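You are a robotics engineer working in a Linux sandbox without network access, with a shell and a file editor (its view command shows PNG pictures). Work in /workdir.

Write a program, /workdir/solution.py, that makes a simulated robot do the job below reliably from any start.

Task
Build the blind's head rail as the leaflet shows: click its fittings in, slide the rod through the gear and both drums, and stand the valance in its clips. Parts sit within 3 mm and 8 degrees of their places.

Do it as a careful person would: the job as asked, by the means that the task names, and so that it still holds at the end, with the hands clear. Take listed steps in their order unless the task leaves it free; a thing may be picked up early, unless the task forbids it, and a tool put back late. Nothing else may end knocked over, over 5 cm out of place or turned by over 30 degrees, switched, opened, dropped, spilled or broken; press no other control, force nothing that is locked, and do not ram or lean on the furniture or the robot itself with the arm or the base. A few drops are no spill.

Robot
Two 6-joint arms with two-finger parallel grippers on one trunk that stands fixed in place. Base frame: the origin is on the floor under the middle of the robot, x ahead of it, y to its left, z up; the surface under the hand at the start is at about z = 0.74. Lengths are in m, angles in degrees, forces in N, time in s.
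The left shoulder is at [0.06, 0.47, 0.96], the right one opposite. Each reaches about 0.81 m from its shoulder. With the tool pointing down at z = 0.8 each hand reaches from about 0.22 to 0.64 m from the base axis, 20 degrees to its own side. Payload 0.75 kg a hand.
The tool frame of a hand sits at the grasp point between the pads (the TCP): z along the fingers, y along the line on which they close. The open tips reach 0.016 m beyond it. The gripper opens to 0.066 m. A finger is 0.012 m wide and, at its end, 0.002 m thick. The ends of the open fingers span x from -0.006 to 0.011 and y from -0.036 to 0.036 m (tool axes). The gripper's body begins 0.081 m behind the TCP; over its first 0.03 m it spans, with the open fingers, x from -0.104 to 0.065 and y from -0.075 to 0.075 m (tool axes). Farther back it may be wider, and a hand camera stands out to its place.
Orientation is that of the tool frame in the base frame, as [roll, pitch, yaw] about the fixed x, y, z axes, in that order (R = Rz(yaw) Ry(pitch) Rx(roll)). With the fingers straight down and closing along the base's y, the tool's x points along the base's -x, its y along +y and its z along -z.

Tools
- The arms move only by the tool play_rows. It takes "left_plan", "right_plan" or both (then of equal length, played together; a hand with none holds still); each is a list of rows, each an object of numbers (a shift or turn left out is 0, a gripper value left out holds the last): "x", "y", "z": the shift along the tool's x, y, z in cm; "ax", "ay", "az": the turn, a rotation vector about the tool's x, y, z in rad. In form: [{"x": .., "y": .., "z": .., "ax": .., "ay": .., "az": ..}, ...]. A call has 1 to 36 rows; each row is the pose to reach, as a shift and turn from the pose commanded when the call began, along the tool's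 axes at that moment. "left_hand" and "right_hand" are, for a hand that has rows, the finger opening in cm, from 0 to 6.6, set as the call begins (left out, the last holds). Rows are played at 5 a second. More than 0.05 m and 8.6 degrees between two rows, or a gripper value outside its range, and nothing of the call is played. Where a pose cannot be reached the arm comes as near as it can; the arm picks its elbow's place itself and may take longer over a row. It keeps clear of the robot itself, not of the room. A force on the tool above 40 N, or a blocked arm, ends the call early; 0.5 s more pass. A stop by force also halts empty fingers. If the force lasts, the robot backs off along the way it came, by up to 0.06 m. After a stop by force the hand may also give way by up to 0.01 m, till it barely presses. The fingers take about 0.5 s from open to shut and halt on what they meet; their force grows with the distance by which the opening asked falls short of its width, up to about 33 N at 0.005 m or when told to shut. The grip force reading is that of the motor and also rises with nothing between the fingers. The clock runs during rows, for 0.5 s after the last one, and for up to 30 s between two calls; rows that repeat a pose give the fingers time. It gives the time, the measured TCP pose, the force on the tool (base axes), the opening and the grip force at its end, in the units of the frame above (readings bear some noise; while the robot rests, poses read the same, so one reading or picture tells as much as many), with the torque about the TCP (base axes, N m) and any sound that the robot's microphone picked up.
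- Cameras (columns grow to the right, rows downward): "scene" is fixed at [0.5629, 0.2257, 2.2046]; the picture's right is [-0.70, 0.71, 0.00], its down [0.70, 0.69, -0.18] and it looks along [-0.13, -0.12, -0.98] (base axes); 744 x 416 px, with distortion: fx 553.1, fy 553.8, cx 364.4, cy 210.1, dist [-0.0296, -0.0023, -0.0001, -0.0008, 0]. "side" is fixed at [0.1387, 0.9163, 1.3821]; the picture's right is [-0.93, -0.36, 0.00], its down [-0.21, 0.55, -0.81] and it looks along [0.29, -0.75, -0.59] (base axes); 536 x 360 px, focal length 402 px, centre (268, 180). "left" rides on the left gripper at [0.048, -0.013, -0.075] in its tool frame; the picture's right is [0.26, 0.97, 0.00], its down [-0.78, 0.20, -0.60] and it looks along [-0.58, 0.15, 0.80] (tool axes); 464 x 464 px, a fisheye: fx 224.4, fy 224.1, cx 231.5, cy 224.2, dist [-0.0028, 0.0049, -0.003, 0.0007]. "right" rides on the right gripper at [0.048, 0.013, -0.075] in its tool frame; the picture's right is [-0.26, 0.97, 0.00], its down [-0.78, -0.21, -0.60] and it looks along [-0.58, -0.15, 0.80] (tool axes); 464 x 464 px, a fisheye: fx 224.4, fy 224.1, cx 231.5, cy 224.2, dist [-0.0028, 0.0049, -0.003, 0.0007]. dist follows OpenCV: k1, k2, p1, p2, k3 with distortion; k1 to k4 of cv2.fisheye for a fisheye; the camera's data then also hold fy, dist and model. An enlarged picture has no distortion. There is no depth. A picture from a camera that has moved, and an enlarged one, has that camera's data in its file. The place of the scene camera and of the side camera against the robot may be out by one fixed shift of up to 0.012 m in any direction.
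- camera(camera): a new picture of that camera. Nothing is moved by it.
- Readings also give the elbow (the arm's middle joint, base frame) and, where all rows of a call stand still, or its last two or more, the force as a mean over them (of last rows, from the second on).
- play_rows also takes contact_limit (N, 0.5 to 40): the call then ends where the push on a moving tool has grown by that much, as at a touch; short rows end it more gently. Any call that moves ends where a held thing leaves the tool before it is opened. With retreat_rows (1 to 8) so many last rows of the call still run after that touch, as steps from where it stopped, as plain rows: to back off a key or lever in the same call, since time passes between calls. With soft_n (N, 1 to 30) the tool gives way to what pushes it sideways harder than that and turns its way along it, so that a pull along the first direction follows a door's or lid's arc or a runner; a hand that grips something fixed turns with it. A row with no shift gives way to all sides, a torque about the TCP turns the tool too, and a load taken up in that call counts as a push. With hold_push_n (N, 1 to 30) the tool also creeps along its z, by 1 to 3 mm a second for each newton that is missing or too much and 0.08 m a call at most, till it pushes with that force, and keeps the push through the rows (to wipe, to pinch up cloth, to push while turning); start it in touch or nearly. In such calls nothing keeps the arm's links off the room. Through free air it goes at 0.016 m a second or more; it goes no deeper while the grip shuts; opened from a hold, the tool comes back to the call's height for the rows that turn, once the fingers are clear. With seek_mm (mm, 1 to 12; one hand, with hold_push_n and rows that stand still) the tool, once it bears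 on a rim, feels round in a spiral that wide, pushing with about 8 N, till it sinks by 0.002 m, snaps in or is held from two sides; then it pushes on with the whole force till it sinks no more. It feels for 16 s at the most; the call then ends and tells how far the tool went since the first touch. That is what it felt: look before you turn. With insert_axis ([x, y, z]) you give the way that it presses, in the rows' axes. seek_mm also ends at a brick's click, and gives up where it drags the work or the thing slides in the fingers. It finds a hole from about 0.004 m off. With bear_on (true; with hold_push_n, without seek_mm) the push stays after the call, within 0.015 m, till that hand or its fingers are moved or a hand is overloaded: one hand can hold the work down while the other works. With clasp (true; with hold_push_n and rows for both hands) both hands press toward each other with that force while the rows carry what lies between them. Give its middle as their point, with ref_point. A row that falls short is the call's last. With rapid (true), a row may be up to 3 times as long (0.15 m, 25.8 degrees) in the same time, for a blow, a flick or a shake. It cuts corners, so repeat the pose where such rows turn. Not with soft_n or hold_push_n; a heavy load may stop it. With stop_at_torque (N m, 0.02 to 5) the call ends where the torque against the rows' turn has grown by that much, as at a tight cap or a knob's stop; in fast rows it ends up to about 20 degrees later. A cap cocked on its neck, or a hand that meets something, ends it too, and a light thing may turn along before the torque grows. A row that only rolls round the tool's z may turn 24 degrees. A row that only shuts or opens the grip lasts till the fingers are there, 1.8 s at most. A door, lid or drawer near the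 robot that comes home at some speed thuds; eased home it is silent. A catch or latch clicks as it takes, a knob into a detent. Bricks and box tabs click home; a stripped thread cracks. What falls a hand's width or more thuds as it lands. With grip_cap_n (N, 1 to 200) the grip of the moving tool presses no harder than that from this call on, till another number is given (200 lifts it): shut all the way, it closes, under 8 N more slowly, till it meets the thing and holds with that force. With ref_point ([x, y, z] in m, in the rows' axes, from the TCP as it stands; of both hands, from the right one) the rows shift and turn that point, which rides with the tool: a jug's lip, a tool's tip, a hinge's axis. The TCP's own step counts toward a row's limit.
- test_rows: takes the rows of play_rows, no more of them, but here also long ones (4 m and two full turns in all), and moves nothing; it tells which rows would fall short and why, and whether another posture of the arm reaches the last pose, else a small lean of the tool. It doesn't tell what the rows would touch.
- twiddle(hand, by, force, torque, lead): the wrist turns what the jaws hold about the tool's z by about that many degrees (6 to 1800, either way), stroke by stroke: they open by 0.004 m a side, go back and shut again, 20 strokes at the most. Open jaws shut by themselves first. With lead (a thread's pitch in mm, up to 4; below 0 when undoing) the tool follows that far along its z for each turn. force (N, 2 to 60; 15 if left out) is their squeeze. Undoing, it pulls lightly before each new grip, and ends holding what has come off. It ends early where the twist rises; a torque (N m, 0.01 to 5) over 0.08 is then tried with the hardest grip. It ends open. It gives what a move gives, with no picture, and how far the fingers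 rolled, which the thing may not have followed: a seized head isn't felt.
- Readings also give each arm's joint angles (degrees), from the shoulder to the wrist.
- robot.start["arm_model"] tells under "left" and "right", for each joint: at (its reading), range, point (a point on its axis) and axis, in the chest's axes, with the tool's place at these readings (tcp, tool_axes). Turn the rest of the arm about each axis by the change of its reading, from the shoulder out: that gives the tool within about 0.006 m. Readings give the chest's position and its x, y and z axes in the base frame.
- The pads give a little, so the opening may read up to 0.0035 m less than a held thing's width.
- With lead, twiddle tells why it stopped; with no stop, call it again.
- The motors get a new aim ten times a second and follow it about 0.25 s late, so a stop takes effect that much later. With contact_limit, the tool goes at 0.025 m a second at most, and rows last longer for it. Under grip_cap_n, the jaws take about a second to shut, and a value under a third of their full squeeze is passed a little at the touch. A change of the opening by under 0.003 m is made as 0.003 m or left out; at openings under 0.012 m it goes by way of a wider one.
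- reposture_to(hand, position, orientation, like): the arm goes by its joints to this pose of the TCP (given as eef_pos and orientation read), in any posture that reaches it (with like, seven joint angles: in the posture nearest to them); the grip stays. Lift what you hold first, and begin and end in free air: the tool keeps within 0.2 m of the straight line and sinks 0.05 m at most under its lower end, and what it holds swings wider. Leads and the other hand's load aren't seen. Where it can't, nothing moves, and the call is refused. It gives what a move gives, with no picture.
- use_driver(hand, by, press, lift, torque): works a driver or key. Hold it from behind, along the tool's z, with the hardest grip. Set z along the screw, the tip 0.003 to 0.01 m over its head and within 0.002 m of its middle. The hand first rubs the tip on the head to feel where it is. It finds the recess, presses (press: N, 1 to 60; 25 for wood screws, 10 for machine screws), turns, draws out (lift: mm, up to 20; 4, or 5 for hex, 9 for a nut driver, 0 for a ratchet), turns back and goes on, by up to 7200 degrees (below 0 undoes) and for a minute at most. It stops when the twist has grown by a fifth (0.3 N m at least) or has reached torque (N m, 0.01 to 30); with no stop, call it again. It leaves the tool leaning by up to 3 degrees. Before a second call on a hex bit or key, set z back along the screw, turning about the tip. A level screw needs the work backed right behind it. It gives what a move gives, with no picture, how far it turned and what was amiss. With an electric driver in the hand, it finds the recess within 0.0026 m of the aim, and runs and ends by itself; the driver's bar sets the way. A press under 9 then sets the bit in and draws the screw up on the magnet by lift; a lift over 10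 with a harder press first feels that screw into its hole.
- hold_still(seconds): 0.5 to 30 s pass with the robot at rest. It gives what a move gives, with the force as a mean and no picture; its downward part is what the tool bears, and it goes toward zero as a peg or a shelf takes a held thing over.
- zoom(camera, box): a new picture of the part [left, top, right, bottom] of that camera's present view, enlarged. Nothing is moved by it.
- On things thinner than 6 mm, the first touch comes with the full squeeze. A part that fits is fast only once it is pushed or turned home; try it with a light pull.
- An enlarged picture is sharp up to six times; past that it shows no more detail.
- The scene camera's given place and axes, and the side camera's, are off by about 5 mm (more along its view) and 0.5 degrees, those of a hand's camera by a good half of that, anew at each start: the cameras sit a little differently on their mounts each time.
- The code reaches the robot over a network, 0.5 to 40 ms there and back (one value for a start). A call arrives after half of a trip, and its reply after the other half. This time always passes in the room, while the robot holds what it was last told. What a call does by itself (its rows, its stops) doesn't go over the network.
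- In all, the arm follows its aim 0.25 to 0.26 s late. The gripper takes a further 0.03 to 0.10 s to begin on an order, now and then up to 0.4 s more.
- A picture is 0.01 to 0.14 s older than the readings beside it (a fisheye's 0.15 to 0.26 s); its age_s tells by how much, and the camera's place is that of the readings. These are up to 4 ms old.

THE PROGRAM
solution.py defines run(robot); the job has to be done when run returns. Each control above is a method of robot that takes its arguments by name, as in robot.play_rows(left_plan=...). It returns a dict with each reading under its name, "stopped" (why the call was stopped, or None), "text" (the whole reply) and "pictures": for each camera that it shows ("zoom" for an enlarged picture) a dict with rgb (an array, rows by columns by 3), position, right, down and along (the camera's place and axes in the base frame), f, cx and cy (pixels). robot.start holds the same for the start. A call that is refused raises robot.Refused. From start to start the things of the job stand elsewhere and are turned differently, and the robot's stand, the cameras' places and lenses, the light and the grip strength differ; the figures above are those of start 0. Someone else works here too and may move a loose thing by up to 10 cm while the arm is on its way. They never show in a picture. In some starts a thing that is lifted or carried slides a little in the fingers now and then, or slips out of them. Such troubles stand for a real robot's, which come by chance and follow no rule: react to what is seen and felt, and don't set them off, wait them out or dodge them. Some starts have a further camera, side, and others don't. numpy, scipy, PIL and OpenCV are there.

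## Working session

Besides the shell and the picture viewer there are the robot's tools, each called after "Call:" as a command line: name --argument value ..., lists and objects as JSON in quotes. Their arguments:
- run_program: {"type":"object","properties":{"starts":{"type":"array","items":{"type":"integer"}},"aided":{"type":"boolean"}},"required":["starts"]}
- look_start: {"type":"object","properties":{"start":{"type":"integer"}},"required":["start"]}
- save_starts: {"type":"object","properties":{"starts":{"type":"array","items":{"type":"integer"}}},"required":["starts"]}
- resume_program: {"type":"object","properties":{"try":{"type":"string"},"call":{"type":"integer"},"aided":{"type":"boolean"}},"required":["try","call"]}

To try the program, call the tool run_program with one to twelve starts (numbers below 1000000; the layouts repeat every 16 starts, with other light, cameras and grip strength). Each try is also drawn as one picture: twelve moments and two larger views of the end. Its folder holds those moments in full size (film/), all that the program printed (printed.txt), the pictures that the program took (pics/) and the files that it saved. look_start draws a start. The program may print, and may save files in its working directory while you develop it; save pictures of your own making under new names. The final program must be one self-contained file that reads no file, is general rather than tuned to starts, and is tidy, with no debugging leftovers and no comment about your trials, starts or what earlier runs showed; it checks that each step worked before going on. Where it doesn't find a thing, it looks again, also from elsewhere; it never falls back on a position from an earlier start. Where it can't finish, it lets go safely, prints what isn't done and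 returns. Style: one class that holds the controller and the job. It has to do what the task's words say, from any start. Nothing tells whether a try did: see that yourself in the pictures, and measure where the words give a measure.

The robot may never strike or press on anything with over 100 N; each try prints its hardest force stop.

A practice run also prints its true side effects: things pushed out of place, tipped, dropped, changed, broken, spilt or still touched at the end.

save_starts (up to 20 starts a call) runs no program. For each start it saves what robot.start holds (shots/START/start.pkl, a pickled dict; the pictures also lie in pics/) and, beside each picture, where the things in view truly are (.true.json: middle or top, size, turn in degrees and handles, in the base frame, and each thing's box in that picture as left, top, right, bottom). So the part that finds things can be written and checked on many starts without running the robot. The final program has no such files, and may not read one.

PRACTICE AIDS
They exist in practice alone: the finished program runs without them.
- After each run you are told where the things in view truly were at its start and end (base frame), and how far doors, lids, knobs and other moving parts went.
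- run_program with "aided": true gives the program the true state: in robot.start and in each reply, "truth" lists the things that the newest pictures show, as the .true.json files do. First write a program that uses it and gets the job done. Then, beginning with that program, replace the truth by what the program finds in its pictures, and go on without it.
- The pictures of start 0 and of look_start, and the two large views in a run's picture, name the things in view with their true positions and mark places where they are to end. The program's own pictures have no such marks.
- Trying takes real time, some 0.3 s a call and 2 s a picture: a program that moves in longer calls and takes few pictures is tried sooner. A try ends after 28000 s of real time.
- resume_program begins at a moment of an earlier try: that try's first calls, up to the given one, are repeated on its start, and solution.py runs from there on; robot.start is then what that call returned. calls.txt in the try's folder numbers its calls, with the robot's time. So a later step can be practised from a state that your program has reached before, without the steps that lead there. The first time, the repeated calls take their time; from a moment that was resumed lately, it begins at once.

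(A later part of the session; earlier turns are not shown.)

```bash
cd /workdir && cat src/a_geom.py src/b_fit.py
```

```text
import itertools
import math
from types import SimpleNamespace as Record

import cv2
import numpy as np
from scipy.spatial import ConvexHull
from scipy.spatial.transform import Rotation

MM = 0.001
DEG = math.pi / 180
X, Y, Z = np.eye(3)


# ---------------------------------------------------------------- rigid poses

def unit(v):
    return v / (np.linalg.norm(v, axis=-1, keepdims=True) + 1e-12)


def rotation(vector):
    return cv2.Rodrigues(np.asarray(vector, float))[0]


def rotvec(matrix):
    sine = 0.5 * np.array([matrix[2, 1] - matrix[1, 2], matrix[0, 2] - matrix[2, 0], matrix[1, 0] - matrix[0, 1]])
    size, cosine = math.sqrt(sine @ sine), 0.5 * (matrix[0, 0] + matrix[1, 1] + matrix[2, 2] - 1)
    if cosine < -0.9:
        return Rotation.from_matrix(matrix[:3, :3]).as_rotvec()
    return sine * (math.atan2(size, cosine) / size) if size > 1e-12 else sine


def pose(position=(0, 0, 0), axes=None):
    out = np.eye(4)
    out[:3, 3] = position
    if axes is not None:
        out[:3, :3] = axes
    return out


def shift(x=0.0, y=0.0, z=0.0):
    """A shift given in mm."""
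    return pose((x * MM, y * MM, z * MM))


def turn(axis, degrees):
    return pose(axes=rotation(axis * degrees * DEG))


def inverse(frame):
    return pose(-frame[:3, :3].T @ frame[:3, 3], frame[:3, :3].T)


def apply(frame, points):
    return np.asarray(points) @ frame[:3, :3].T + frame[:3, 3]


def nudge(frame, step):
    """The frame shifted by step[:3] and turned about its own origin by step[3:], both in the outer axes."""
    return pose(frame[:3, 3] + step[:3], rotation(step[3:]) @ frame[:3, :3])


def gap(goal, frame):
    """The step that nudges the frame onto the goal."""
    return np.concatenate([goal[:3, 3] - frame[:3, 3], rotvec(goal[:3, :3] @ frame[:3, :3].T)])


def cross_matrix(v):
    return np.array([[0, -v[2], v[1]], [v[2], 0, -v[0]], [-v[1], v[0], 0]])


# ---------------------------------------------------------------- solids made of convex pieces (corners in mm)

def box(xs, ys, zs):
    return np.array([(x, y, z) for x in xs for y in ys for z in zs], float)


def prism(span, outline):
    """An outline in (y, z), drawn out along x."""
    return np.array([(x, y, z) for x in span for y, z in outline], float)


def barrel(profile, y=0.0, z=0.0, sides=24):
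    """A round piece along x, from a list of (x, radius)."""
    angles = np.arange(sides) * 2 * math.pi / sides
    return np.array([(x, y + r * math.sin(a), z + r * math.cos(a)) for x, r in profile for a in angles])


def mirrored(piece, x=1, y=1):
    return piece * np.array([x, y, 1.0])


def piece_depths(body, points):
    """For each point and piece, how far the point lies outside the piece (below zero: inside)."""
    return np.maximum.reduceat(points @ body.planes[:, :3].T + body.planes[:, 3], body.starts, axis=1)


def solid(pieces, fillet=0.0, spacing=1.0):
    """A body with the planes of its pieces and with samples along the edges that a camera can show."""
    planes, starts, edges, corners, splits = [], [], [], [], []
    for piece in pieces:
        piece = np.asarray(piece, float) * MM
        hull = ConvexHull(piece)
        starts.append(len(planes))
        for plane in hull.equations:
            if all(plane[:3] @ other[:3] < 1 - 1e-7 for other in planes[starts[-1]:]):
                planes.append(plane)
        for face, others in enumerate(hull.neighbors):
            for k, other in enumerate(others):
                first, second = hull.equations[face, :3], hull.equations[other, :3]
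                if other > face and first @ second < 1 - 1e-7:
                    edges.append((np.delete(hull.simplices[face], k) + len(corners), first, second))
        corners.extend(piece)
        splits.append(len(corners))
    corners = np.array(corners)
    rows = []
    for (a, b), first, second in edges:
        count = max(1, int(np.linalg.norm(corners[b] - corners[a]) / (spacing * MM)))
        rows += [(a, b, (k + 0.5) / count, *first, *second) for k in range(count)]
    rows = np.array(rows)
    body = Record(planes=np.array(planes), starts=np.array(starts), corners=corners, splits=splits[:-1], spacing=spacing * MM)
    ends, part = rows[:, :2].astype(int), rows[:, 2:3]
    points = corners[ends[:, 0]] * (1 - part) + corners[ends[:, 1]] * part
    along, first, second = unit(corners[ends[:, 1]] - corners[ends[:, 0]]), rows[:, 3:6], rows[:, 6:9]
    across = np.cross(along, first)
    filled = sum(piece_depths(body, points + 0.1 * MM * (math.cos(a) * first + math.sin(a) * across)).min(1) < 0
                 for a in (np.arange(16) + 0.5) * math.pi / 8)
    sharp = (first * second).sum(1) < 0.9
    keep = np.where(sharp, (filled != 8) & (filled < 15), filled <= 8)
    body.points, body.along, body.first, body.second = points[keep], along[keep], first[keep], second[keep]
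    body.ends, body.part = ends[keep], part[keep]
    body.sharp, body.hollow = sharp[keep], filled[keep] > 8
    body.fillet = np.where(body.sharp & ~body.hollow, fillet * MM, 0.0)[:, None]
    body.rank = (np.arange(keep.sum()) * 0.6180339887) % 1
    body.low, body.high = corners.min(0), corners.max(0)
    body.centre, body.radius = (body.low + body.high) / 2, np.linalg.norm(body.high - body.low) / 2
    return body


def clearance(points, obstacles, most=0.02):
    """How far each point lies from the obstacles, a list of (body, pose), up to a limit."""
    room, low, high = np.full(len(points), most), points.min(0), points.max(0)
    for body, frame in obstacles:
        centre = apply(frame, body.centre)
        if np.linalg.norm(centre - np.clip(centre, low, high)) < body.radius + most:
            local = (points - frame[:3, 3]) @ frame[:3, :3]
            near = ((local > body.low - most) & (local < body.high + most)).all(1)
            if near.any():
                room[near] = np.minimum(room[near], piece_depths(body, local[near]).min(1))
    return room


def blocked(body, eye, points):
    """Which sight lines from the eye to the points (both in the body's frame) pass through the body."""
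    out = np.zeros(len(points), bool)
    rays = points - eye
    with np.errstate(divide='ignore', invalid='ignore'):
        a, b = (body.low - eye) / rays, (body.high - eye) / rays
        near = np.maximum(np.minimum(a, b).max(1), 0) < np.minimum(np.maximum(a, b).min(1), 1)
        if near.any():
            slope = rays[near].astype(np.float32) @ body.planes[:, :3].T.astype(np.float32) + np.float32(1e-12)
            cut = -(body.planes[:, :3] @ eye + body.planes[:, 3]).astype(np.float32) / slope
            enter = np.maximum.reduceat(np.where(slope < 0, cut, 0), body.starts, axis=1)
            leave = np.minimum.reduceat(np.where(slope > 0, cut, 1), body.starts, axis=1)
            out[near] = (np.maximum(enter, 0) < np.minimum(leave, 1)).any(1)
    return out


# ---------------------------------------------------------------- cameras

def camera_pose(picture):
    axes = np.array([picture['right'], picture['down'], picture['along']], float).T
    u, _, vt = np.linalg.svd(axes)
    return pose(picture['position'], u @ vt)


def project(picture, points):
    """Pixels of points that are given in the camera's frame."""
    x, y, z = points[..., 0], points[..., 1], points[..., 2]
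    model, k = picture.get('model'), picture.get('dist')
    if model == 'fisheye':
        r = np.hypot(x, y) + 1e-12
        angle = np.arctan2(r, z)
        a2 = angle * angle
        scale = angle * (1 + a2 * (k[0] + a2 * (k[1] + a2 * (k[2] + a2 * k[3])))) / r
        x, y = x * scale, y * scale
    else:
        z = np.maximum(z, 1e-4)
        x, y = x / z, y / z
        if k is not None:
            r2 = np.minimum(x * x + y * y, 2.0)
            gain = 1 + r2 * (k[0] + r2 * (k[1] + r2 * k[4]))
            x, y = (x * gain + 2 * k[2] * x * y + k[3] * (r2 + 2 * x * x),
                    y * gain + k[2] * (r2 + 2 * y * y) + 2 * k[3] * x * y)
    return np.stack([picture['f'] * x + picture['cx'] - 0.5,
                     picture.get('fy', picture['f']) * y + picture['cy'] - 0.5], -1)


def in_picture(picture, points, pixels, margin=4):
    height, width = picture['rgb'].shape[:2]
    inside = ((pixels[..., 0] > margin) & (pixels[..., 0] < width - 1 - margin) & (pixels[..., 1] > margin)
              & (pixels[..., 1] < height - 1 - margin) & (points[..., 2] > 0.01))
    if picture.get('model') == 'fisheye':
        inside &= np.hypot(pixels[..., 0] - picture['cx'], pixels[..., 1] - picture['cy']) < 1.04 * picture['f']
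    return inside


def sample(image, pixels):
    pixels = np.asarray(pixels, np.float32)
    flat = pixels.reshape(-1, 1, 2) if pixels.ndim == 2 else pixels
    out = cv2.remap(image, flat[..., 0], flat[..., 1], cv2.INTER_LINEAR, borderMode=cv2.BORDER_REPLICATE)
    return out[:, 0] if pixels.ndim == 2 else out


# ---------------------------------------------------------------- fitting the edges of solids to a picture

def prepare(picture):
    """Adds the smoothed picture and its colour gradients, scaled so that 1 is a faint edge."""
    if 'slopes' not in picture:
        raw = np.asarray(picture['rgb'], np.float32)
        smooth = cv2.GaussianBlur(raw, (0, 0), 0.8)
        slopes = [cv2.Sobel(smooth, cv2.CV_32F, 1 - k, k, scale=0.125) for k in (0, 1)]
        size = np.sqrt((slopes[0] ** 2 + slopes[1] ** 2).mean(2))
        noise = float(np.percentile(size[::3, ::3], 35))
        picture.update(smooth=smooth, slopes=slopes,
                       faint=0.4 + 2.0 * noise + 0.012 * cv2.blur(smooth.mean(2), (5, 5)))
    return picture


def edge_samples(picture, items, index, step=3.0, most=500):
    """The visible edge samples of one of the items, a list of (body, its pose in the camera's frame)."""
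    body, frame = items[index][:2]
    eye = inverse(frame)[:3, 3]
    sight = eye - body.points
    first, second = (sight * body.first).sum(1), (sight * body.second).sum(1)
    distance = np.linalg.norm(sight, axis=1)
    outline = first * second < 0
    density = body.spacing * picture['f'] / distance / step
    chosen = np.flatnonzero((outline | (body.sharp & (first > 0))) & (body.rank < density))
    seen = apply(frame, body.points[chosen])
    chosen = chosen[in_picture(picture, seen, project(picture, seen))]
    if len(chosen) > 2 * most:
        chosen = chosen[body.rank[chosen] < np.minimum(density[chosen], 1) * 2 * most / len(chosen)]
    sight, n1, n2 = unit(sight[chosen]), body.first[chosen], body.second[chosen]
    outward = unit(np.cross(body.along[chosen], sight))
    outward *= np.sign((outward * (n1 + n2)).sum(1, keepdims=True) + 1e-12)
    probes = apply(frame, body.points[chosen] + 0.3 * MM * sight + 0.05 * MM * unit(n1 + n2))
    clear = np.ones(len(chosen), bool)
    for other, place, *_ in items:
        back = inverse(place)
        clear[clear] = ~blocked(other, back[:3, 3], apply(back, probes[clear]))
    clear &= np.linalg.norm(np.cross(body.along[chosen], sight), axis=1) > 0.3
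    bulge = np.where(outline[chosen, None], outward, unit(n1 + n2))
    core = (n1 + n2) / np.maximum(1 + (n1 * n2).sum(1, keepdims=True), 0.5)
    points = body.points[chosen] + body.fillet[chosen] * (bulge - core)
    weight = np.where(body.hollow[chosen], 0.4, np.where(outline[chosen], 1.0, 0.6))
    chosen = chosen[clear]
    return Record(index=chosen, points=points[clear], along=body.along[chosen], outward=outward[clear],
                  weight=weight[clear], outline=outline[chosen] & ~body.hollow[chosen])


def edge_geometry(picture, frame, edges):
    """Pixels, outward normals in the picture, and how a nudge of the pose moves each sample along its normal."""
    points = apply(frame, edges.points)
    pixels = project(picture, points)
    rates = np.stack([project(picture, points + 1e-6 * axis) - pixels for axis in (X, Y, Z)], -1) * 1e6
    tangent = unit(np.einsum('nij,nj->ni', rates, edges.along @ frame[:3, :3].T))
    normal = np.stack([-tangent[:, 1], tangent[:, 0]], -1)
    pull = np.einsum('ni,nij->nj', normal, rates)
    sign = np.sign((pull * (edges.outward @ frame[:3, :3].T)).sum(1, keepdims=True) + 1e-12)
    pull *= sign
    return pixels, normal * sign, np.hstack([pull, np.cross(points - frame[:3, 3], pull)])


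def edge_profiles(picture, pixels, normal, reach):
    """How clearly the picture shows an edge of each sample's direction, pixel by pixel along its normal."""
    offsets = np.arange(-reach, reach + 1, dtype=np.float32)
    spots = pixels[:, None] + offsets[None, :, None] * normal[:, None]
    gx, gy = (np.mean([sample(slope, spots + run * normal[:, None, ::-1] * (1, -1)) for run in range(-4, 5, 2)], axis=0)
              for slope in picture['slopes'])
    nx, ny = normal[:, None, :1].astype(np.float32), normal[:, None, 1:].astype(np.float32)
    across = np.sqrt(((gx * nx + gy * ny) ** 2).mean(2))
    along = np.sqrt(((gy * nx - gx * ny) ** 2).mean(2))
    strength = (np.maximum(across - 1.2 * along, 0) / sample(picture['faint'], spots))[:, 1:-1]
    left, middle, right = across[:, :-2], across[:, 1:-1], across[:, 2:]
    peak = (middle >= left) & (middle > right)
    fine = 0.5 * (left - right) / np.minimum(left - 2 * middle + right, -1e-6)
    quality = strength ** 2 / (0.25 + strength ** 2) * (0.7 + 0.3 * np.tanh(strength / 4))
    return offsets[1:-1] + np.clip(fine, -0.5, 0.5), np.where(peak, quality, 0)


def match_edges(picture, items, frames, samples, reach):
    """For all samples: the candidate edges, and the rates by which the items' nudges move the samples."""
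    rows, offsets, qualities = [], [], []
    for k, (frame, edges) in enumerate(zip(frames, samples)):
        if len(edges.points):
            pixels, normal, rates = edge_geometry(picture, frame, edges)
            offset, quality = edge_profiles(picture, pixels, normal, reach)
            row = np.zeros((len(rates), 6 * len(frames)))
            row[:, 6 * k:6 * k + 6] = rates
            rows.append(row)
            offsets.append(offset)
            qualities.append(quality)
    return np.vstack(rows), np.vstack(offsets), np.vstack(qualities)


def best_match(offsets, qualities, moved, width):
    miss = offsets - moved[:, None]
    support = qualities * np.exp(-0.5 * (miss / width) ** 2)
    best = support.argmax(1)[:, None]
    return np.take_along_axis(miss, best, 1)[:, 0], np.take_along_axis(support, best, 1)[:, 0]


def fit_edges(picture, items, count, spread, search=True, trust=0.05):
    """Fits the first `count` items to the picture; the others only hide things.

    `spread` maps independent unit errors to the items' nudges. The result holds the fitted poses, the
    information that the picture gives on their nudges, and for each item the share of its edges that were found.
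    """
    prepare(picture)
    start = [item[1] for item in items[:count]]

    def placed(errors):
        steps = (spread @ errors).reshape(-1, 6)
        return [nudge(frame, step) for frame, step in zip(start, steps)]

    def visible(frames, step, most):
        scene = [(item[0], frame) for item, frame in zip(items, frames)] + list(items[count:])
        return [edge_samples(picture, scene, k, step, most) for k in range(count)]

    def descend(errors, rates, offsets, qualities, weight, widths):
        change = np.zeros(len(errors))
        for width in widths:
            miss, support = best_match(offsets, qualities, rates @ change, width)
            pull = weight * support / (support + 0.25) * trust * 4 / width ** 2
            change += np.linalg.solve(rates.T @ (rates * pull[:, None]) + np.eye(len(errors)),
                                      rates.T @ (pull * miss) - errors - change)
        miss, support = best_match(offsets, qualities, rates @ change, widths[-1])
        merit = (weight * support).sum() * trust * 4 - 0.5 * (errors + change) @ (errors + change)
        return errors + change, merit

    guesses = [np.zeros(spread.shape[1])]
    samples = visible(start, 5.0, 160)
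    if sum(len(edges.points) for edges in samples) < 8:
        return None
    if search:
        guesses += coarse_guesses(picture, start, samples, spread)
    outcomes = []
    for errors in guesses:
        frames = placed(errors)
        if errors.any():
            samples = visible(frames, 5.0, 160)
        if sum(len(edges.points) for edges in samples) >= 8:
            weight = np.concatenate([edges.weight for edges in samples])
            for reach, widths in ((9, (3.0, 2.5, 2.0)), (5, (1.6, 1.2, 1.0))):
                rates, offsets, qualities = match_edges(picture, items, placed(errors), samples, reach)
                errors, merit = descend(errors, rates @ spread, offsets, qualities, weight, widths)
            outcomes.append((merit, errors))
    errors = max(outcomes, key=lambda outcome: outcome[0])[1]
    samples = visible(placed(errors), 2.5, 450)
    weight = np.concatenate([edges.weight for edges in samples])
    if len(weight) < 8:
        return None
    for widths in ((1.2, 1.0, 0.8), (0.8, 0.7, 0.7)):
        rates, offsets, qualities = match_edges(picture, items, placed(errors), samples, 4)
        before = errors
        errors, _ = descend(errors, rates @ spread, offsets, qualities, weight, widths)
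    miss, support = best_match(offsets, qualities, rates @ spread @ (errors - before), 0.8)
    pull = weight * support / (support + 0.25) * trust * 4 / 0.7 ** 2
    owner = np.concatenate([np.full(len(edges.points), k) for k, edges in enumerate(samples)])
    amount = np.bincount(owner, weight, count)
    return Record(frames=placed(errors), errors=errors, information=rates.T @ (rates * pull[:, None]),
                  gradient=rates.T @ (pull * miss), amount=amount, samples=samples, miss=miss, support=support,
                  found=np.bincount(owner, weight * support, count) / np.maximum(amount, 1e-9))


def direction_maps(picture, window, cell):
    """For eight directions: how clearly each cell of the window shows an edge that runs that way."""
    gx, gy = (slope[window] for slope in picture['slopes'])
    xx, yy, xy = (a[..., 0] * b[..., 0] + a[..., 1] * b[..., 1] + a[..., 2] * b[..., 2]
                  for a, b in ((gx, gx), (gy, gy), (gx, gy)))
    size = np.hypot(xx - yy, 2 * xy) + np.float32(1e-6)
    strength = size / (3 * picture['faint'][window] ** 2)
    quality = strength / (3 + strength) * (0.6 + 0.4 * strength / (40 + strength))
    cosine, sine = (xx - yy) / size, 2 * xy / size
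    maps = []
    for k in range(8):
        match = np.maximum(cosine * np.float32(math.cos(k * math.pi / 4)) + sine * np.float32(math.sin(k * math.pi / 4)), 0)
        maps.append(cv2.dilate(quality * match * match, np.ones((cell, cell), np.uint8), anchor=(0, 0))[::cell, ::cell])
    return np.stack(maps, -1)


def coarse_guesses(picture, frames, samples, spread, keep=3):
    """Errors within the spread under which the samples fall near edges of their own direction."""
    pixels, normals, rates = [], [], []
    for k, (frame, edges) in enumerate(zip(frames, samples)):
        if len(edges.points):
            here, normal, _ = edge_geometry(picture, frame, edges)
            steps = [project(picture, apply(nudge(frame, 1e-5 * step), edges.points)) - here for step in np.eye(6)]
            pixels.append(here)
            normals.append(normal)
            rates.append(np.stack(steps, -1) * 1e5 @ spread[6 * k:6 * k + 6])
    pixels, normals, rates = np.vstack(pixels), np.vstack(normals), np.vstack(rates)
    weight = np.concatenate([edges.weight for edges in samples]).astype(np.float32)
    _, sizes, axes = np.linalg.svd(rates.reshape(-1, rates.shape[2]) / math.sqrt(len(rates)), full_matrices=False)
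    axes, sizes = axes[sizes > 0.3], sizes[sizes > 0.3]
    if not len(sizes) or sizes[0] < 0.8:
        return []
    rates = (rates @ axes.T).astype(np.float32)
    reach = min(3.5 * sizes[0] + 6, 120)
    left, top = np.maximum(pixels.min(0) - reach, 0).astype(int)
    right, bottom = (pixels.max(0) + reach).astype(int)
    cell = 2 if sizes[0] > 4 else 1
    maps = direction_maps(picture, (slice(top, bottom), slice(left, right)), cell)
    direction = np.rint(np.arctan2(normals[:, 1], normals[:, 0]) * 8 / math.pi).astype(int)[:, None] % 8
    base = ((pixels - (left, top) + 0.5) / cell).astype(np.float32)
    random = np.random.default_rng(0)
    crowd = random.normal(size=(1500, len(sizes))) * 1.25
    for width in np.geomspace(max(sizes[0] / 3.5, 1.8), 1.3, 4):
        span = 2 * int(0.7 * width / cell + 0.5) + 1
        field = cv2.GaussianBlur(cv2.dilate(maps, np.ones((span, span), np.uint8)), (0, 0), 0.6 * width / cell)
        field -= 0.5 * cv2.blur(field, (4 * span + 5, 4 * span + 5))
        u, v = (np.clip(base[:, k:k + 1] + rates[:, k] @ (crowd.T / cell).astype(np.float32), 0,
                        field.shape[1 - k] - 1).astype(np.int32) for k in (0, 1))
        merit = weight @ field[v, u, direction] / weight.sum() - 0.002 * (crowd ** 2).sum(1)
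        order, leaders = np.argsort(-merit)[:300], []
        while len(order) and len(leaders) < 10:
            leaders.append(crowd[order[0]])
            order = order[np.linalg.norm((crowd[order] - leaders[-1]) * sizes, axis=1) > 1.5 * width]
        scatter = np.minimum(0.8 * width / sizes, 0.8)
        crowd = np.vstack([leaders] + [leader + random.normal(size=(90, len(sizes))) * scatter for leader in leaders])
    return [leader @ axes for leader in leaders[:keep]]
```

```bash
cd /workdir && cat src/c_arm.py src/d_shapes.py
```

```text
# ---------------------------------------------------------------- the arms: turning base, shoulder, elbow, ball wrist

USED_JOINTS = [0, 1, 3, 4, 5, 6]
FRICTION = np.array([0.30, 0.58, 0.40, 0.10, 0.10, 0.35]) * DEG     # how far a moving joint trails its aim
GIVE = np.array([1.33, 0.21, 0.24, 0.90, 0.45, 5.00]) * DEG         # how far a joint yields to 1 N m
DOWN = pose(axes=np.diag([-1.0, 1.0, -1.0]))


def arm_chain(model, chest):
    """An arm's measures, with joint angles that count in the same sense on both sides."""
    points, side = np.array(model['point']), math.copysign(1, model['axis'][0][2])
    signs, upper = np.array([side, 1, 1, side, 1, side]), points[3] - points[1]
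    limits = np.array(model['range'])[USED_JOINTS] * signs[:, None] * DEG
    return Record(signs=signs, shoulder=np.asarray(chest) + points[1], upper=np.linalg.norm(upper),
                  fore=np.linalg.norm(points[5] - points[3]), hand=np.linalg.norm(model['tcp'] - points[5]),
                  kink=math.atan2(upper @ np.cross(model['axis'][1], Z), upper[2]) - model['at'][1] * DEG,
                  low=limits.min(1), high=limits.max(1))


def spin_y(angle):
    c, s = math.cos(angle), math.sin(angle)
    return np.array([[c, 0, s], [0, 1, 0], [-s, 0, c]])


def spin_z(angle):
    c, s = math.cos(angle), math.sin(angle)
    return np.array([[c, -s, 0], [s, c, 0], [0, 0, 1]])


def links(chain, q):
    """The tool's pose, and for each joint its axis and a point on it."""
    base = spin_z(q[0])
    elbow = chain.shoulder + (base @ spin_y(q[1] + chain.kink))[:, 2] * chain.upper
    fore = base @ spin_y(q[1] + q[2])
    wrist = elbow + fore[:, 2] * chain.fore
    rolled = fore @ spin_z(q[3])
    tool = rolled @ spin_y(q[4]) @ spin_z(q[5])
    axes = np.array([Z, base[:, 1], base[:, 1], fore[:, 2], rolled[:, 1], tool[:, 2]])
    points = np.array([chain.shoulder, chain.shoulder, elbow, wrist, wrist, wrist])
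    return pose(wrist + tool[:, 2] * chain.hand, tool), axes, points


def forward(chain, q):
    return links(chain, q)[0]


def joint_rates(chain, q, point):
    """How each joint nudges a frame at this point that rides on the tool."""
    _, axes, points = links(chain, q)
    return np.vstack([np.cross(axes, point - points).T, axes.T])


def solve_joints(chain, tools):
    """The joints for tool poses, elbow up and wrist bent down, limits aside. Out of reach, the arm is stretched."""
    x, y, z = np.moveaxis(tools[..., :3, 3] - tools[..., :3, 2] * chain.hand - chain.shoulder, -1, 0)
    bend = np.arccos(np.clip((x * x + y * y + z * z - chain.upper ** 2 - chain.fore ** 2) / (2 * chain.upper * chain.fore), -1, 1))
    swing = np.arctan2(y, x)
    lean = np.arctan2(np.hypot(x, y), z) - np.arctan2(np.sin(bend), chain.upper / chain.fore + np.cos(bend))
    (c0, c1), (s0, s1) = np.cos([swing, lean + bend])[..., None], np.sin([swing, lean + bend])[..., None]
    out, up = c0 * tools[..., 0, :3] + s0 * tools[..., 1, :3], tools[..., 2, :3]
    u, v, w = c1 * out - s1 * up, c0 * tools[..., 1, :3] - s0 * tools[..., 0, :3], s1 * out + c1 * up
    return np.stack([swing, lean - chain.kink, bend + chain.kink, np.arctan2(v[..., 2], u[..., 2]),
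                     np.arccos(np.clip(w[..., 2], -1, 1)), np.arctan2(w[..., 1], -w[..., 0])], -1)


def strain(chain, q):
    """How awkward these postures are; infinite for those that leave no room to correct."""
    low, high = chain.low + 8 * DEG, chain.high - 8 * DEG
    low[[0, 2, 4]], high[:2] = (-100 * DEG, 16 * DEG + chain.kink, 13 * DEG), (100 * DEG, chain.high[1] - 2.5 * DEG)
    spare = np.minimum(q - low, high - q).min(-1)
    return np.where(spare > 0, np.maximum(1 - spare / (22 * DEG), 0) ** 2 + np.maximum(1 - spare / (4 * DEG), 0), np.inf)


def sag(chain, q):
    """How far the arm's own weight bends each joint past its aim."""
    tool, axes, points = links(chain, q)
    shoulder, _, elbow, wrist = points[:4]
    hand = wrist + 0.105 * tool[:3, 2] - 0.007 * tool[:3, 0]
    weights = np.array([[0, 0, 0], [5.6, 5.0, 4.9], [0, 5.0, 4.9], [0, 0, 4.9], [0, 0, 4.9], [0, 0, 4.9]])
    centres = np.array([shoulder + 0.67 * (elbow - shoulder), elbow + 0.62 * (wrist - elbow), hand])
    levers = weights @ centres - weights.sum(1, keepdims=True) * points
    return GIVE * (axes[:, 1] * levers[:, 0] - axes[:, 0] * levers[:, 1])


# ---------------------------------------------------------------- the gripper (mm, in the tool's frame)

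TABLE = 0.74
OPEN = 0.066
CRUISE = TABLE + 0.075          # the height at which the hand and its load pass over the work
TIP = shift(3.8, 0, 15.6)       # the middle between the fingertips


def finger_pieces():
    """The finger on the +y side of the shut gripper."""
    def corners(x, z, outer):
        return [(x, 0.098 * (15.65 - z) - 0.1, z), (x, outer, z)]

    front, back = corners(19.2, -38.5, 25.7), corners(-22.9, -44.6, 28.5)
    knuckle = [p for a in np.arange(24) * math.pi / 12 for p in corners(21.1 + 7.8 * math.sin(a), 7.8 * math.cos(a) - 51.3, 24.2)]
    root = front + corners(-22.9, -44.6, 24.2) + corners(-26.3, -56, 24.2) + corners(21.1, -56, 24.2)
    return [np.vstack([box((-1.4, 9.0), (-0.1, 0.02), (15.65,)), front, back]), np.array(knuckle), np.array(root)]


def hand_probes():
    """Points on the hand's surface: their places, how they move with the opening, and the room that each needs."""
    rows = []
    for depth in (0, 2, 4.5, 7, 10, 13, 16, 20, 24, 28, 33, 38, 44, 50, 57, 65, 74, 85):
        x0, x1, y0, y1 = (np.interp(depth, (0, 54, 62, 85), side) for side in
                          ((-2, -21.5, -26, -27), (9.5, 21, 29, 27), (0, 5.3, 6, 6), (0.8, 26, 26, 24)))
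        xs = np.linspace(x0, x1, 5)
        ring = [(x, y1) for x in xs] + [(x, y0) for x in xs[::2]] + [(x, (y0 + y1) / 2) for x in (x0, x1)]
        rows += [(x, side * y, 15.65 - depth, side / 2, max(depth - 25, 0) * 0.06) for x, y in ring for side in (1, -1)]
    body = [box(np.linspace(-27, 27, 4), np.linspace(-75, 75, 11), (-81,)), box((-27, 27), (-75, -38, 0, 38, 75), (-105,)),
            box((43, 54, 65), (-24, -8, 8, 24), (-73, -90)), box((-104, -85, -66, -47), (-21, 0, 21), (-94, -125)),
            box((-35, 35), (-35, 35), (-140, -175, -215))]
    rows = np.array(rows + [(*point, 0, 5) for point in np.vstack(body)])
    return Record(points=rows[:, :3] * MM, spread=rows[:, 3:4] * Y, room=rows[:, 4] * MM)


def hand_points(tool, opening):
    return apply(tool, HAND.points + HAND.spread * opening)


def hand_room(tool, opening, obstacles, care=1.0):
    """How much room the hand has to spare in this pose."""
    points = hand_points(tool, opening)
    return (np.minimum(clearance(points, obstacles), points[:, 2] - TABLE + 1.5 * MM) - care * HAND.room).min()


FINGERS = [solid([mirrored(piece, 1, side) for piece in finger_pieces()]) for side in (1, -1)]
FINGER_ROOTS = [solid([box((-24, 19), (-side * 6, side * 22), (-81, -54))], spacing=20) for side in (1, -1)]
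PALM = solid([box((-27, 30), (-75, 75), (-110, -80))], spacing=20)
HAND = hand_probes()
PLATFORM = solid([box((-200, 185), (-605, 605), (780, 835))], spacing=50)


# ---------------------------------------------------------------- the kit (mm; x along the rail, z up)

def both_ways(piece, x=-1, y=1):
    return [piece, mirrored(piece, x, y)]


def rail_pieces():
    ribs = (-220.6, -205.2, -187.2, -157.1, -121.8, -77.7, 77.7, 121.8, 150.1, 186.3, 205.2, 220.6)
    nubs = [x + side * 10.9 for x in (-139, 0, 139) for side in (1, -1)]
    return ([box((-222, 222), (-28.5, 28.5), (0, 1.9))] + both_ways(box((-222, 222), (26.1, 28.5), (0, 39.8)), 1, -1)
            + [box((x - 1, x + 1), (-15.1, 15.1), (1.9, 7.5)) for x in ribs]
            + [box((x - 1.5, x + 1.5), (-28.5, -26.1), (39.8, 42.5)) for x in nubs])


def rest_pieces():
    blocks = [((-13, 63), (0, 6)), ((-12.9, 8.6), (6, 16)), ((-12.9, -5.3), (6, 22.2)), ((5.3, 8.6), (6, 22.2)),
              ((33.4, 39.4), (6, 25.8)), ((47.3, 53.4), (6, 25.8))]
    return [box((-110, 110), (15.2, 35), (0, 6))] + [p for ys, zs in blocks for p in both_ways(box((110, 130), ys, zs))]


def board_pieces():
    return ([box((-150, 150), (-30, 30), (0, 6)), box((-6, 144), (0, 1.8), (6, 40))]
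            + [box((x - 12.5, x + 12.5), (y - 0.8, y + 0.8), (6, 8.6)) for x in (-115, -40) for y in (-12.8, 12.8)])


def cradle_pieces():
    post = prism((15, 20), [(7.55, 3.2), (20.1, 3.2), (20.1, 34.6), (11, 34.6), (7.55, 24.7)])
    return ([box((-20, 20), (-25, 25), (0, 3.2))] + both_ways(box((15, 20), (-7.55, 7.55), (3.2, 13.4)))
            + both_ways(post) + both_ways(mirrored(post, 1, -1)))


def clip_pieces():
    span = (-7.9, 7.9)
    return [prism(span, [(-3, 0), (0, 4.1), (0, 42), (-1.4, 42), (-3, 40.4)]), box(span, (0, 6.4), (38.2, 42)),
            prism(span, [(3.3, 38.2), (6.4, 38.2), (6.4, 26.1), (4.6, 26.1), (3.3, 28.6)]), box(span, (-13.1, -3), (0, 4.1)),
            prism(span, [(-13.1, 4.1), (-10, 4.1), (-10, 16.2), (-12, 21.2), (-13.1, 21.2)])]


def resting_poses(body, twins):
    """The poses in which the body can lie on a level top, the steadiest first."""
    cells = np.random.default_rng(0).uniform(body.low, body.high, (4000, 3))
    middle = cells[piece_depths(body, cells).min(1) < 0].mean(0)
    planes, found = ConvexHull(body.corners).equations, []
    for plane in planes[np.argsort(-(planes[:, :3] @ middle + planes[:, 3]))]:
        down = plane[:3]
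        if any((twin[:3, :3] @ down) @ other[2, :3] < -0.97 for _, other in found for twin in twins):
            continue
        forth = unit(np.cross(Y if abs(down[1]) < 0.8 else Z, -down))
        frame = pose((0, 0, -plane[3]), [forth, np.cross(-down, forth), -down])
        corners = apply(frame, body.corners)
        foot = ConvexHull(corners[corners[:, 2] < 0.01 * MM, :2]).equations
        margin = -(foot[:, :2] @ apply(frame, middle)[:2] + foot[:, 2]).max()
        if margin > 0.8 * MM:
            frame[:2, 3] = -apply(frame, body.centre)[:2]
            found.append((margin / apply(frame, middle)[2], frame))
    return [frame for _, frame in sorted(found, key=lambda one: -one[0])]


def kind(name, pieces, tint, fillet=0.0, spacing=1.0, twins=(), rolls=False, count=1, rests=None, usual=1, steady=1):
    """A kind of thing. Its twins are the turns about its middle that leave it looking the same.

    Of its rests, the first `usual` are those in which it is mostly found, and the first `steady` are fit to put it down in.
    """
    body = solid(pieces, fillet, spacing)
    twins = [np.eye(4)] + [pose(body.centre) @ turn(axis, 180) @ pose(-body.centre) for axis in twins]
    return Record(name=name, body=body, tint=np.float32(tint), twins=twins, rolls=rolls, count=count, usual=usual,
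                  steady=steady, long=body.radius > 0.1, rests=rests or resting_poses(body, twins))


# A tint is a list of shades: (brightness, red, blue) against the table in logarithms, then their spreads.
WHITE = [(0.6, -0.13, 0.09, 0.4, 0.05, 0.07)]
GREY = [(0.4, -0.18, 0.16, 0.35, 0.05, 0.06)]
CREAM = [(0.67, -0.1, -0.01, 0.3, 0.04, 0.06)]
BLUE = [(0.0, -0.58, 0.52, 0.45, 0.2, 0.16)]
WOOD = [(0.4, 0.065, -0.16, 0.25, 0.04, 0.08), (-0.35, 0.2, -0.38, 0.3, 0.05, 0.1)]
BLACK = [(-0.25, -0.125, 0.125, 0.35, 0.05, 0.06), (-1.15, -0.04, 0.06, 0.3, 0.08, 0.1)]
BRASS = [(0.1, 0.04, -0.6, 0.5, 0.07, 0.2)]
ORANGE = [(0.4, 0.01, -0.18, 0.25, 0.035, 0.06), (0.5, 0.14, -0.32, 0.25, 0.06, 0.2), (-0.1, 0.29, -0.7, 0.3, 0.05, 0.18),
          (-0.85, 0.41, -1.0, 0.35, 0.08, 0.22)]

LEVEL = [np.eye(4)]
RAIL = kind('head rail', rail_pieces(), WHITE, 0.3, 1.5, rests=LEVEL)
REST = kind('rest', rest_pieces(), WOOD, 0.0, 1.5, rests=LEVEL)
BOARD = kind('board', board_pieces(), WOOD, 0.0, 1.5, rests=LEVEL)
LEAFLET = kind('leaflet', [prism((-210, 210), [(0, 0), (148, 257), (149, 256.4), (1, 0)])], WHITE, 0.0, 3.0, rests=LEVEL)
ROD = kind('tilt rod', [barrel([(-176, 1.5), (-168, 3.2), (168, 3.2), (176, 1.5)], sides=16)], GREY, 0.0, 1.5,
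           rolls=True, rests=[shift(z=3)])
VALANCE = kind('valance', [box((-225, 225), (-3, 3), (0, 52))], WHITE, 0.3, 1.5, (Z,), rests=LEVEL)
GEAR = kind('tilt gear', [box((-13, 13), (-25, 25), (0, 8.4)), barrel([(-13, 13), (13, 13)], 0, 20.6)]
            + both_ways(box((-11.2, 11.2), (10.7, 22.8), (8.4, 28.8)), 1, -1), GREY, 0.8, twins=(Z,), steady=2)
LOCK = kind('cord lock', [box((-16, 16), (-25, 25), (0, 8.3))] + both_ways(box((12.3, 16), (-20, 20), (8.3, 31.7)))
            + both_ways(barrel([(-12.3, 4.8), (12.3, 4.8)], 8.1, 23.6, 16), 1, -1), BLACK + BRASS, 0.5, twins=(Z,), steady=3)
CRADLE = kind('drum cradle', cradle_pieces(), CREAM, 0.3, twins=(Z,), count=2, steady=3)
DRUM = kind('ladder drum', [barrel([(-20, 7), (20, 7)]), barrel([(-13.5, 11.6), (-12, 13), (12, 13), (13.5, 11.6)])],
            BLUE, twins=(X, Y, Z), rolls=True, count=2, rests=[shift(z=13), shift(z=20) @ turn(Y, 90)])
COVER = kind('drum cover', [box((-21, 21), (-22, 22), (7.3, 9.7)), box((-4.9, 4.9), (-14.7, 14.7), (9.7, 19.8))]
             + both_ways(prism((15, 20), [(-9.2, 7.3), (9.2, 7.3), (-7, 0), (7, 0)])), GREY, 0.3, twins=(Z,), count=2)
PLATE = kind('end plate', [box((-5.5, 5.5), (-25.5, 25.5), (0, 36.7))], BLACK, 0.3, twins=(X, Y, Z), count=2, steady=2)
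CLIP = kind('valance clip', clip_pieces(), ORANGE, 0.2, 0.7, count=3, usual=2, steady=2)
CLIP.rests.sort(key=lambda rest: -abs(rest[2, 0]))
FITTINGS = [GEAR, LOCK, CRADLE, DRUM, COVER, PLATE, CLIP]


# ---------------------------------------------------------------- how the parts can be held, and where they go

def grips(kind, pinches):
    """All ways to hold a thing, from pinches given as (middle, closing axis, width, cost).

    Each way has the tool's pose in the thing's frame, with the fingertips a little past the pinch's middle.
    """
    found = {}
    for middle, axis, width, cost in pinches:
        for twin, side, angle in itertools.product(kind.twins, (1, -1), np.arange(0, 360, 7.5)):
            closing = side * twin[:3, :3] @ axis
            forth = rotation(closing * angle * DEG) @ np.roll(axis, 1)
            tool = pose(apply(twin, np.array(middle) * MM) + 3 * MM * forth,
                        np.array([np.cross(closing, forth), closing, forth]).T) @ inverse(TIP)
            if piece_depths(kind.body, hand_points(tool, width * MM)).min() > -0.5 * MM:
                found[tuple(np.round(tool, 4).flat)] = tool, width * MM, cost
    tools, widths, costs = map(np.array, zip(*found.values()))
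    return Record(tools=tools, widths=widths, costs=costs, twists=np.zeros((len(tools), 3)))


def twisted(ways):
    """These grips with the fingers askew on the thing: not fit for placing it exactly, but they reach more."""
    rows = []
    for tool, width, cost in zip(ways.tools, ways.widths, ways.costs):
        for roll, degrees in itertools.product((1, 2), (-38, -26, -16, -8, 8, 16, 26, 38)):
            twist, span = np.roll(tool[:3, 1], roll) * degrees * DEG, (width + 0.01 * math.sin(abs(degrees) * DEG)) / math.cos(degrees * DEG)
            if span < OPEN - 5 * MM:
                rows.append((nudge(tool @ TIP, (0, 0, 0, *twist)) @ inverse(TIP), span, cost + 2 + abs(degrees) / 8, twist @ tool[:3, :3]))
    return Record(**dict(zip(('tools', 'widths', 'costs', 'twists'), map(np.array, zip(*rows)))))


GEAR.grips = grips(GEAR, [((0, 0, 14), X, 26, 0), ((0, 0, 27), X, 26, 0.6), ((0, 0, 19), Y, 45.6, 0)])
LOCK.grips = grips(LOCK, [((0, 0, 18), X, 32, 0), ((0, 0, 26), X, 32, 0.4), ((0, 0, 4.2), Y, 50, 1)])
CRADLE.grips = grips(CRADLE, [((0, 0, 11), X, 40, 0), ((0, 13, 20), X, 40, 0.7), ((0, 14.5, 28), X, 40, 1.2),
                              ((17.5, 0, 18), Y, 40.2, 2)])
DRUM.grips = grips(DRUM, [((0, 0, 0), Y, 26, 0), ((0, 0, 0), X, 40, 2)])
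COVER.grips = grips(COVER, [((0, 0, 16), X, 9.8, 0), ((0, 0, 16), Y, 29.4, 0.3), ((0, 0, 8.5), Y, 44, 2), ((0, 0, 6), X, 42, 2)])
PLATE.grips = grips(PLATE, [((0, 0, 22), X, 11, 0), ((0, 0, 30), X, 11, 0.4), ((0, 0, 18.35), Y, 51, 0.3),
                            ((1.5, 0, 22), Y, 51, 0), ((0, 0, 18.35), Z, 36.7, 0.5)])
CLIP.grips = grips(CLIP, [((0, 1.7, 34), Y, 9.4, 0), ((2, 1.7, 36), Y, 9.4, 0.3), ((-2, 1.7, 36), Y, 9.4, 0.3),
                          ((0, -6.55, 11), Y, 13.1, 1), ((0, -1, 21), Z, 42, 2)])
VALANCE.grips = grips(VALANCE, [((x, 0, 45), Y, 6, x / 60) for x in (0, 30, 60)])
RAIL.grips = grips(RAIL, [((x, -27.3, 34), Y, 2.4, abs(x) / 60) for x in (-90, -60, -30, 30, 60, 90)])


def rod_grips(places, rolls, leans):
    """Ways to hold the rod from above, with the hand leaning toward its rear end."""
    ways = np.array(list(itertools.product(places, rolls, leans)))
    tools = [shift(x) @ turn(X, roll) @ turn(Y, -lean) @ DOWN @ shift(z=4) @ inverse(TIP) for x, roll, lean in ways]
    return Record(tools=np.array(tools), widths=np.full(len(ways), 6 * MM), costs=np.abs(ways[:, 0] + 25) / 100, twists=0 * ways)


ROD.grips = rod_grips((0, -25, -50), range(-45, 46, 15), range(0, 46, 5))


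def rail_presses():
    """Poses in which the shut fingers hold the rail down: by the right cover's knob, or by its floor near the right end."""
    turns = [turn(Z, way) @ turn(Y, lean) @ turn(Z, yaw) @ DOWN
             for way in range(-90, 1, 15) for lean in range(0, 46, 9) for yaw in range(0, 360, 15)]
    spots = (99.8, 0, 50.4), (213, 0, 1.9), (193, 0, 1.9), (193, 16, 1.9), (211, 18, 1.9)
    return np.array([shift(x, y, z + 5.2 * abs(tool[2, 0])) @ tool @ inverse(TIP) for x, y, z in spots for tool in turns])


RAIL_PRESSES = rail_presses()
ROD_PUSHES = np.array([turn(X, roll) @ turn(Y, -lean) @ turn(Z, 90 * side) @ DOWN @ shift(0, 3 * side, 6.5) @ inverse(TIP)
                       for roll in range(-30, 31, 5) for lean in (5, 10, 15) for side in (1, -1)])      # from its rear end
ROD_TIP, ROD_AXIS = 176, 23.7
HOLES = (-185, -120, 80)        # where the holes of the gear and of the drums begin along the rail
ON_REST = [(ROD, shift(0, 0, 19)), (VALANCE, shift(0, 43.3, 6))]
ON_FIN = [shift(x, 0.9, 6) @ turn(Z, yaw) @ shift(y=-1.9) for x in range(15, 130, 18) for yaw in (0, 180)]     # for clips
FIN_GATES = ((34, -2), (8, 0))


def leaflet_steps():
    """Each step has a kind of thing, its seat on the rail, and the gates on its way down to there.

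    A gate is a narrow gap: how high above its seat the thing is when it gets there, and how far aside it should be.
    """
    inside = ((37, 0), (4.5, 0))
    rows = [('the', GEAR, (-172.2, 0, 3), inside), ('the', LOCK, (168.2, 0, 3), inside)]
    for kind, z, gates in ((CRADLE, 3, inside), (DRUM, 23.8, ((21, 0),)), (COVER, 30.6, ((7, 0),))):
        rows += [('the left', kind, (-99.8, 0, z), gates), ('the right', kind, (99.8, 0, z), gates)]
    rows += [('the', ROD, (-24, 0, ROD_AXIS), ()), ('the left', PLATE, (-213, 0, 3), inside), ('the right', PLATE, (213, 0, 3), inside)]
    rows += [(which, CLIP, (x, -28.5, 1.6), ((38, -2), (13, 0))) for which, x in (('the left', -139), ('the middle', 0), ('the right', 139))]
    rows += [('the', VALANCE, (0, -35, 5.7), ((38, -3), (17, 0.5)))]
    return [Record(name=f'{which} {kind.name}', kind=kind, seat=shift(*place), gates=gates, clicks=kind not in (DRUM, ROD, VALANCE))
            for which, kind, place, gates in rows]


STEPS = leaflet_steps()
```

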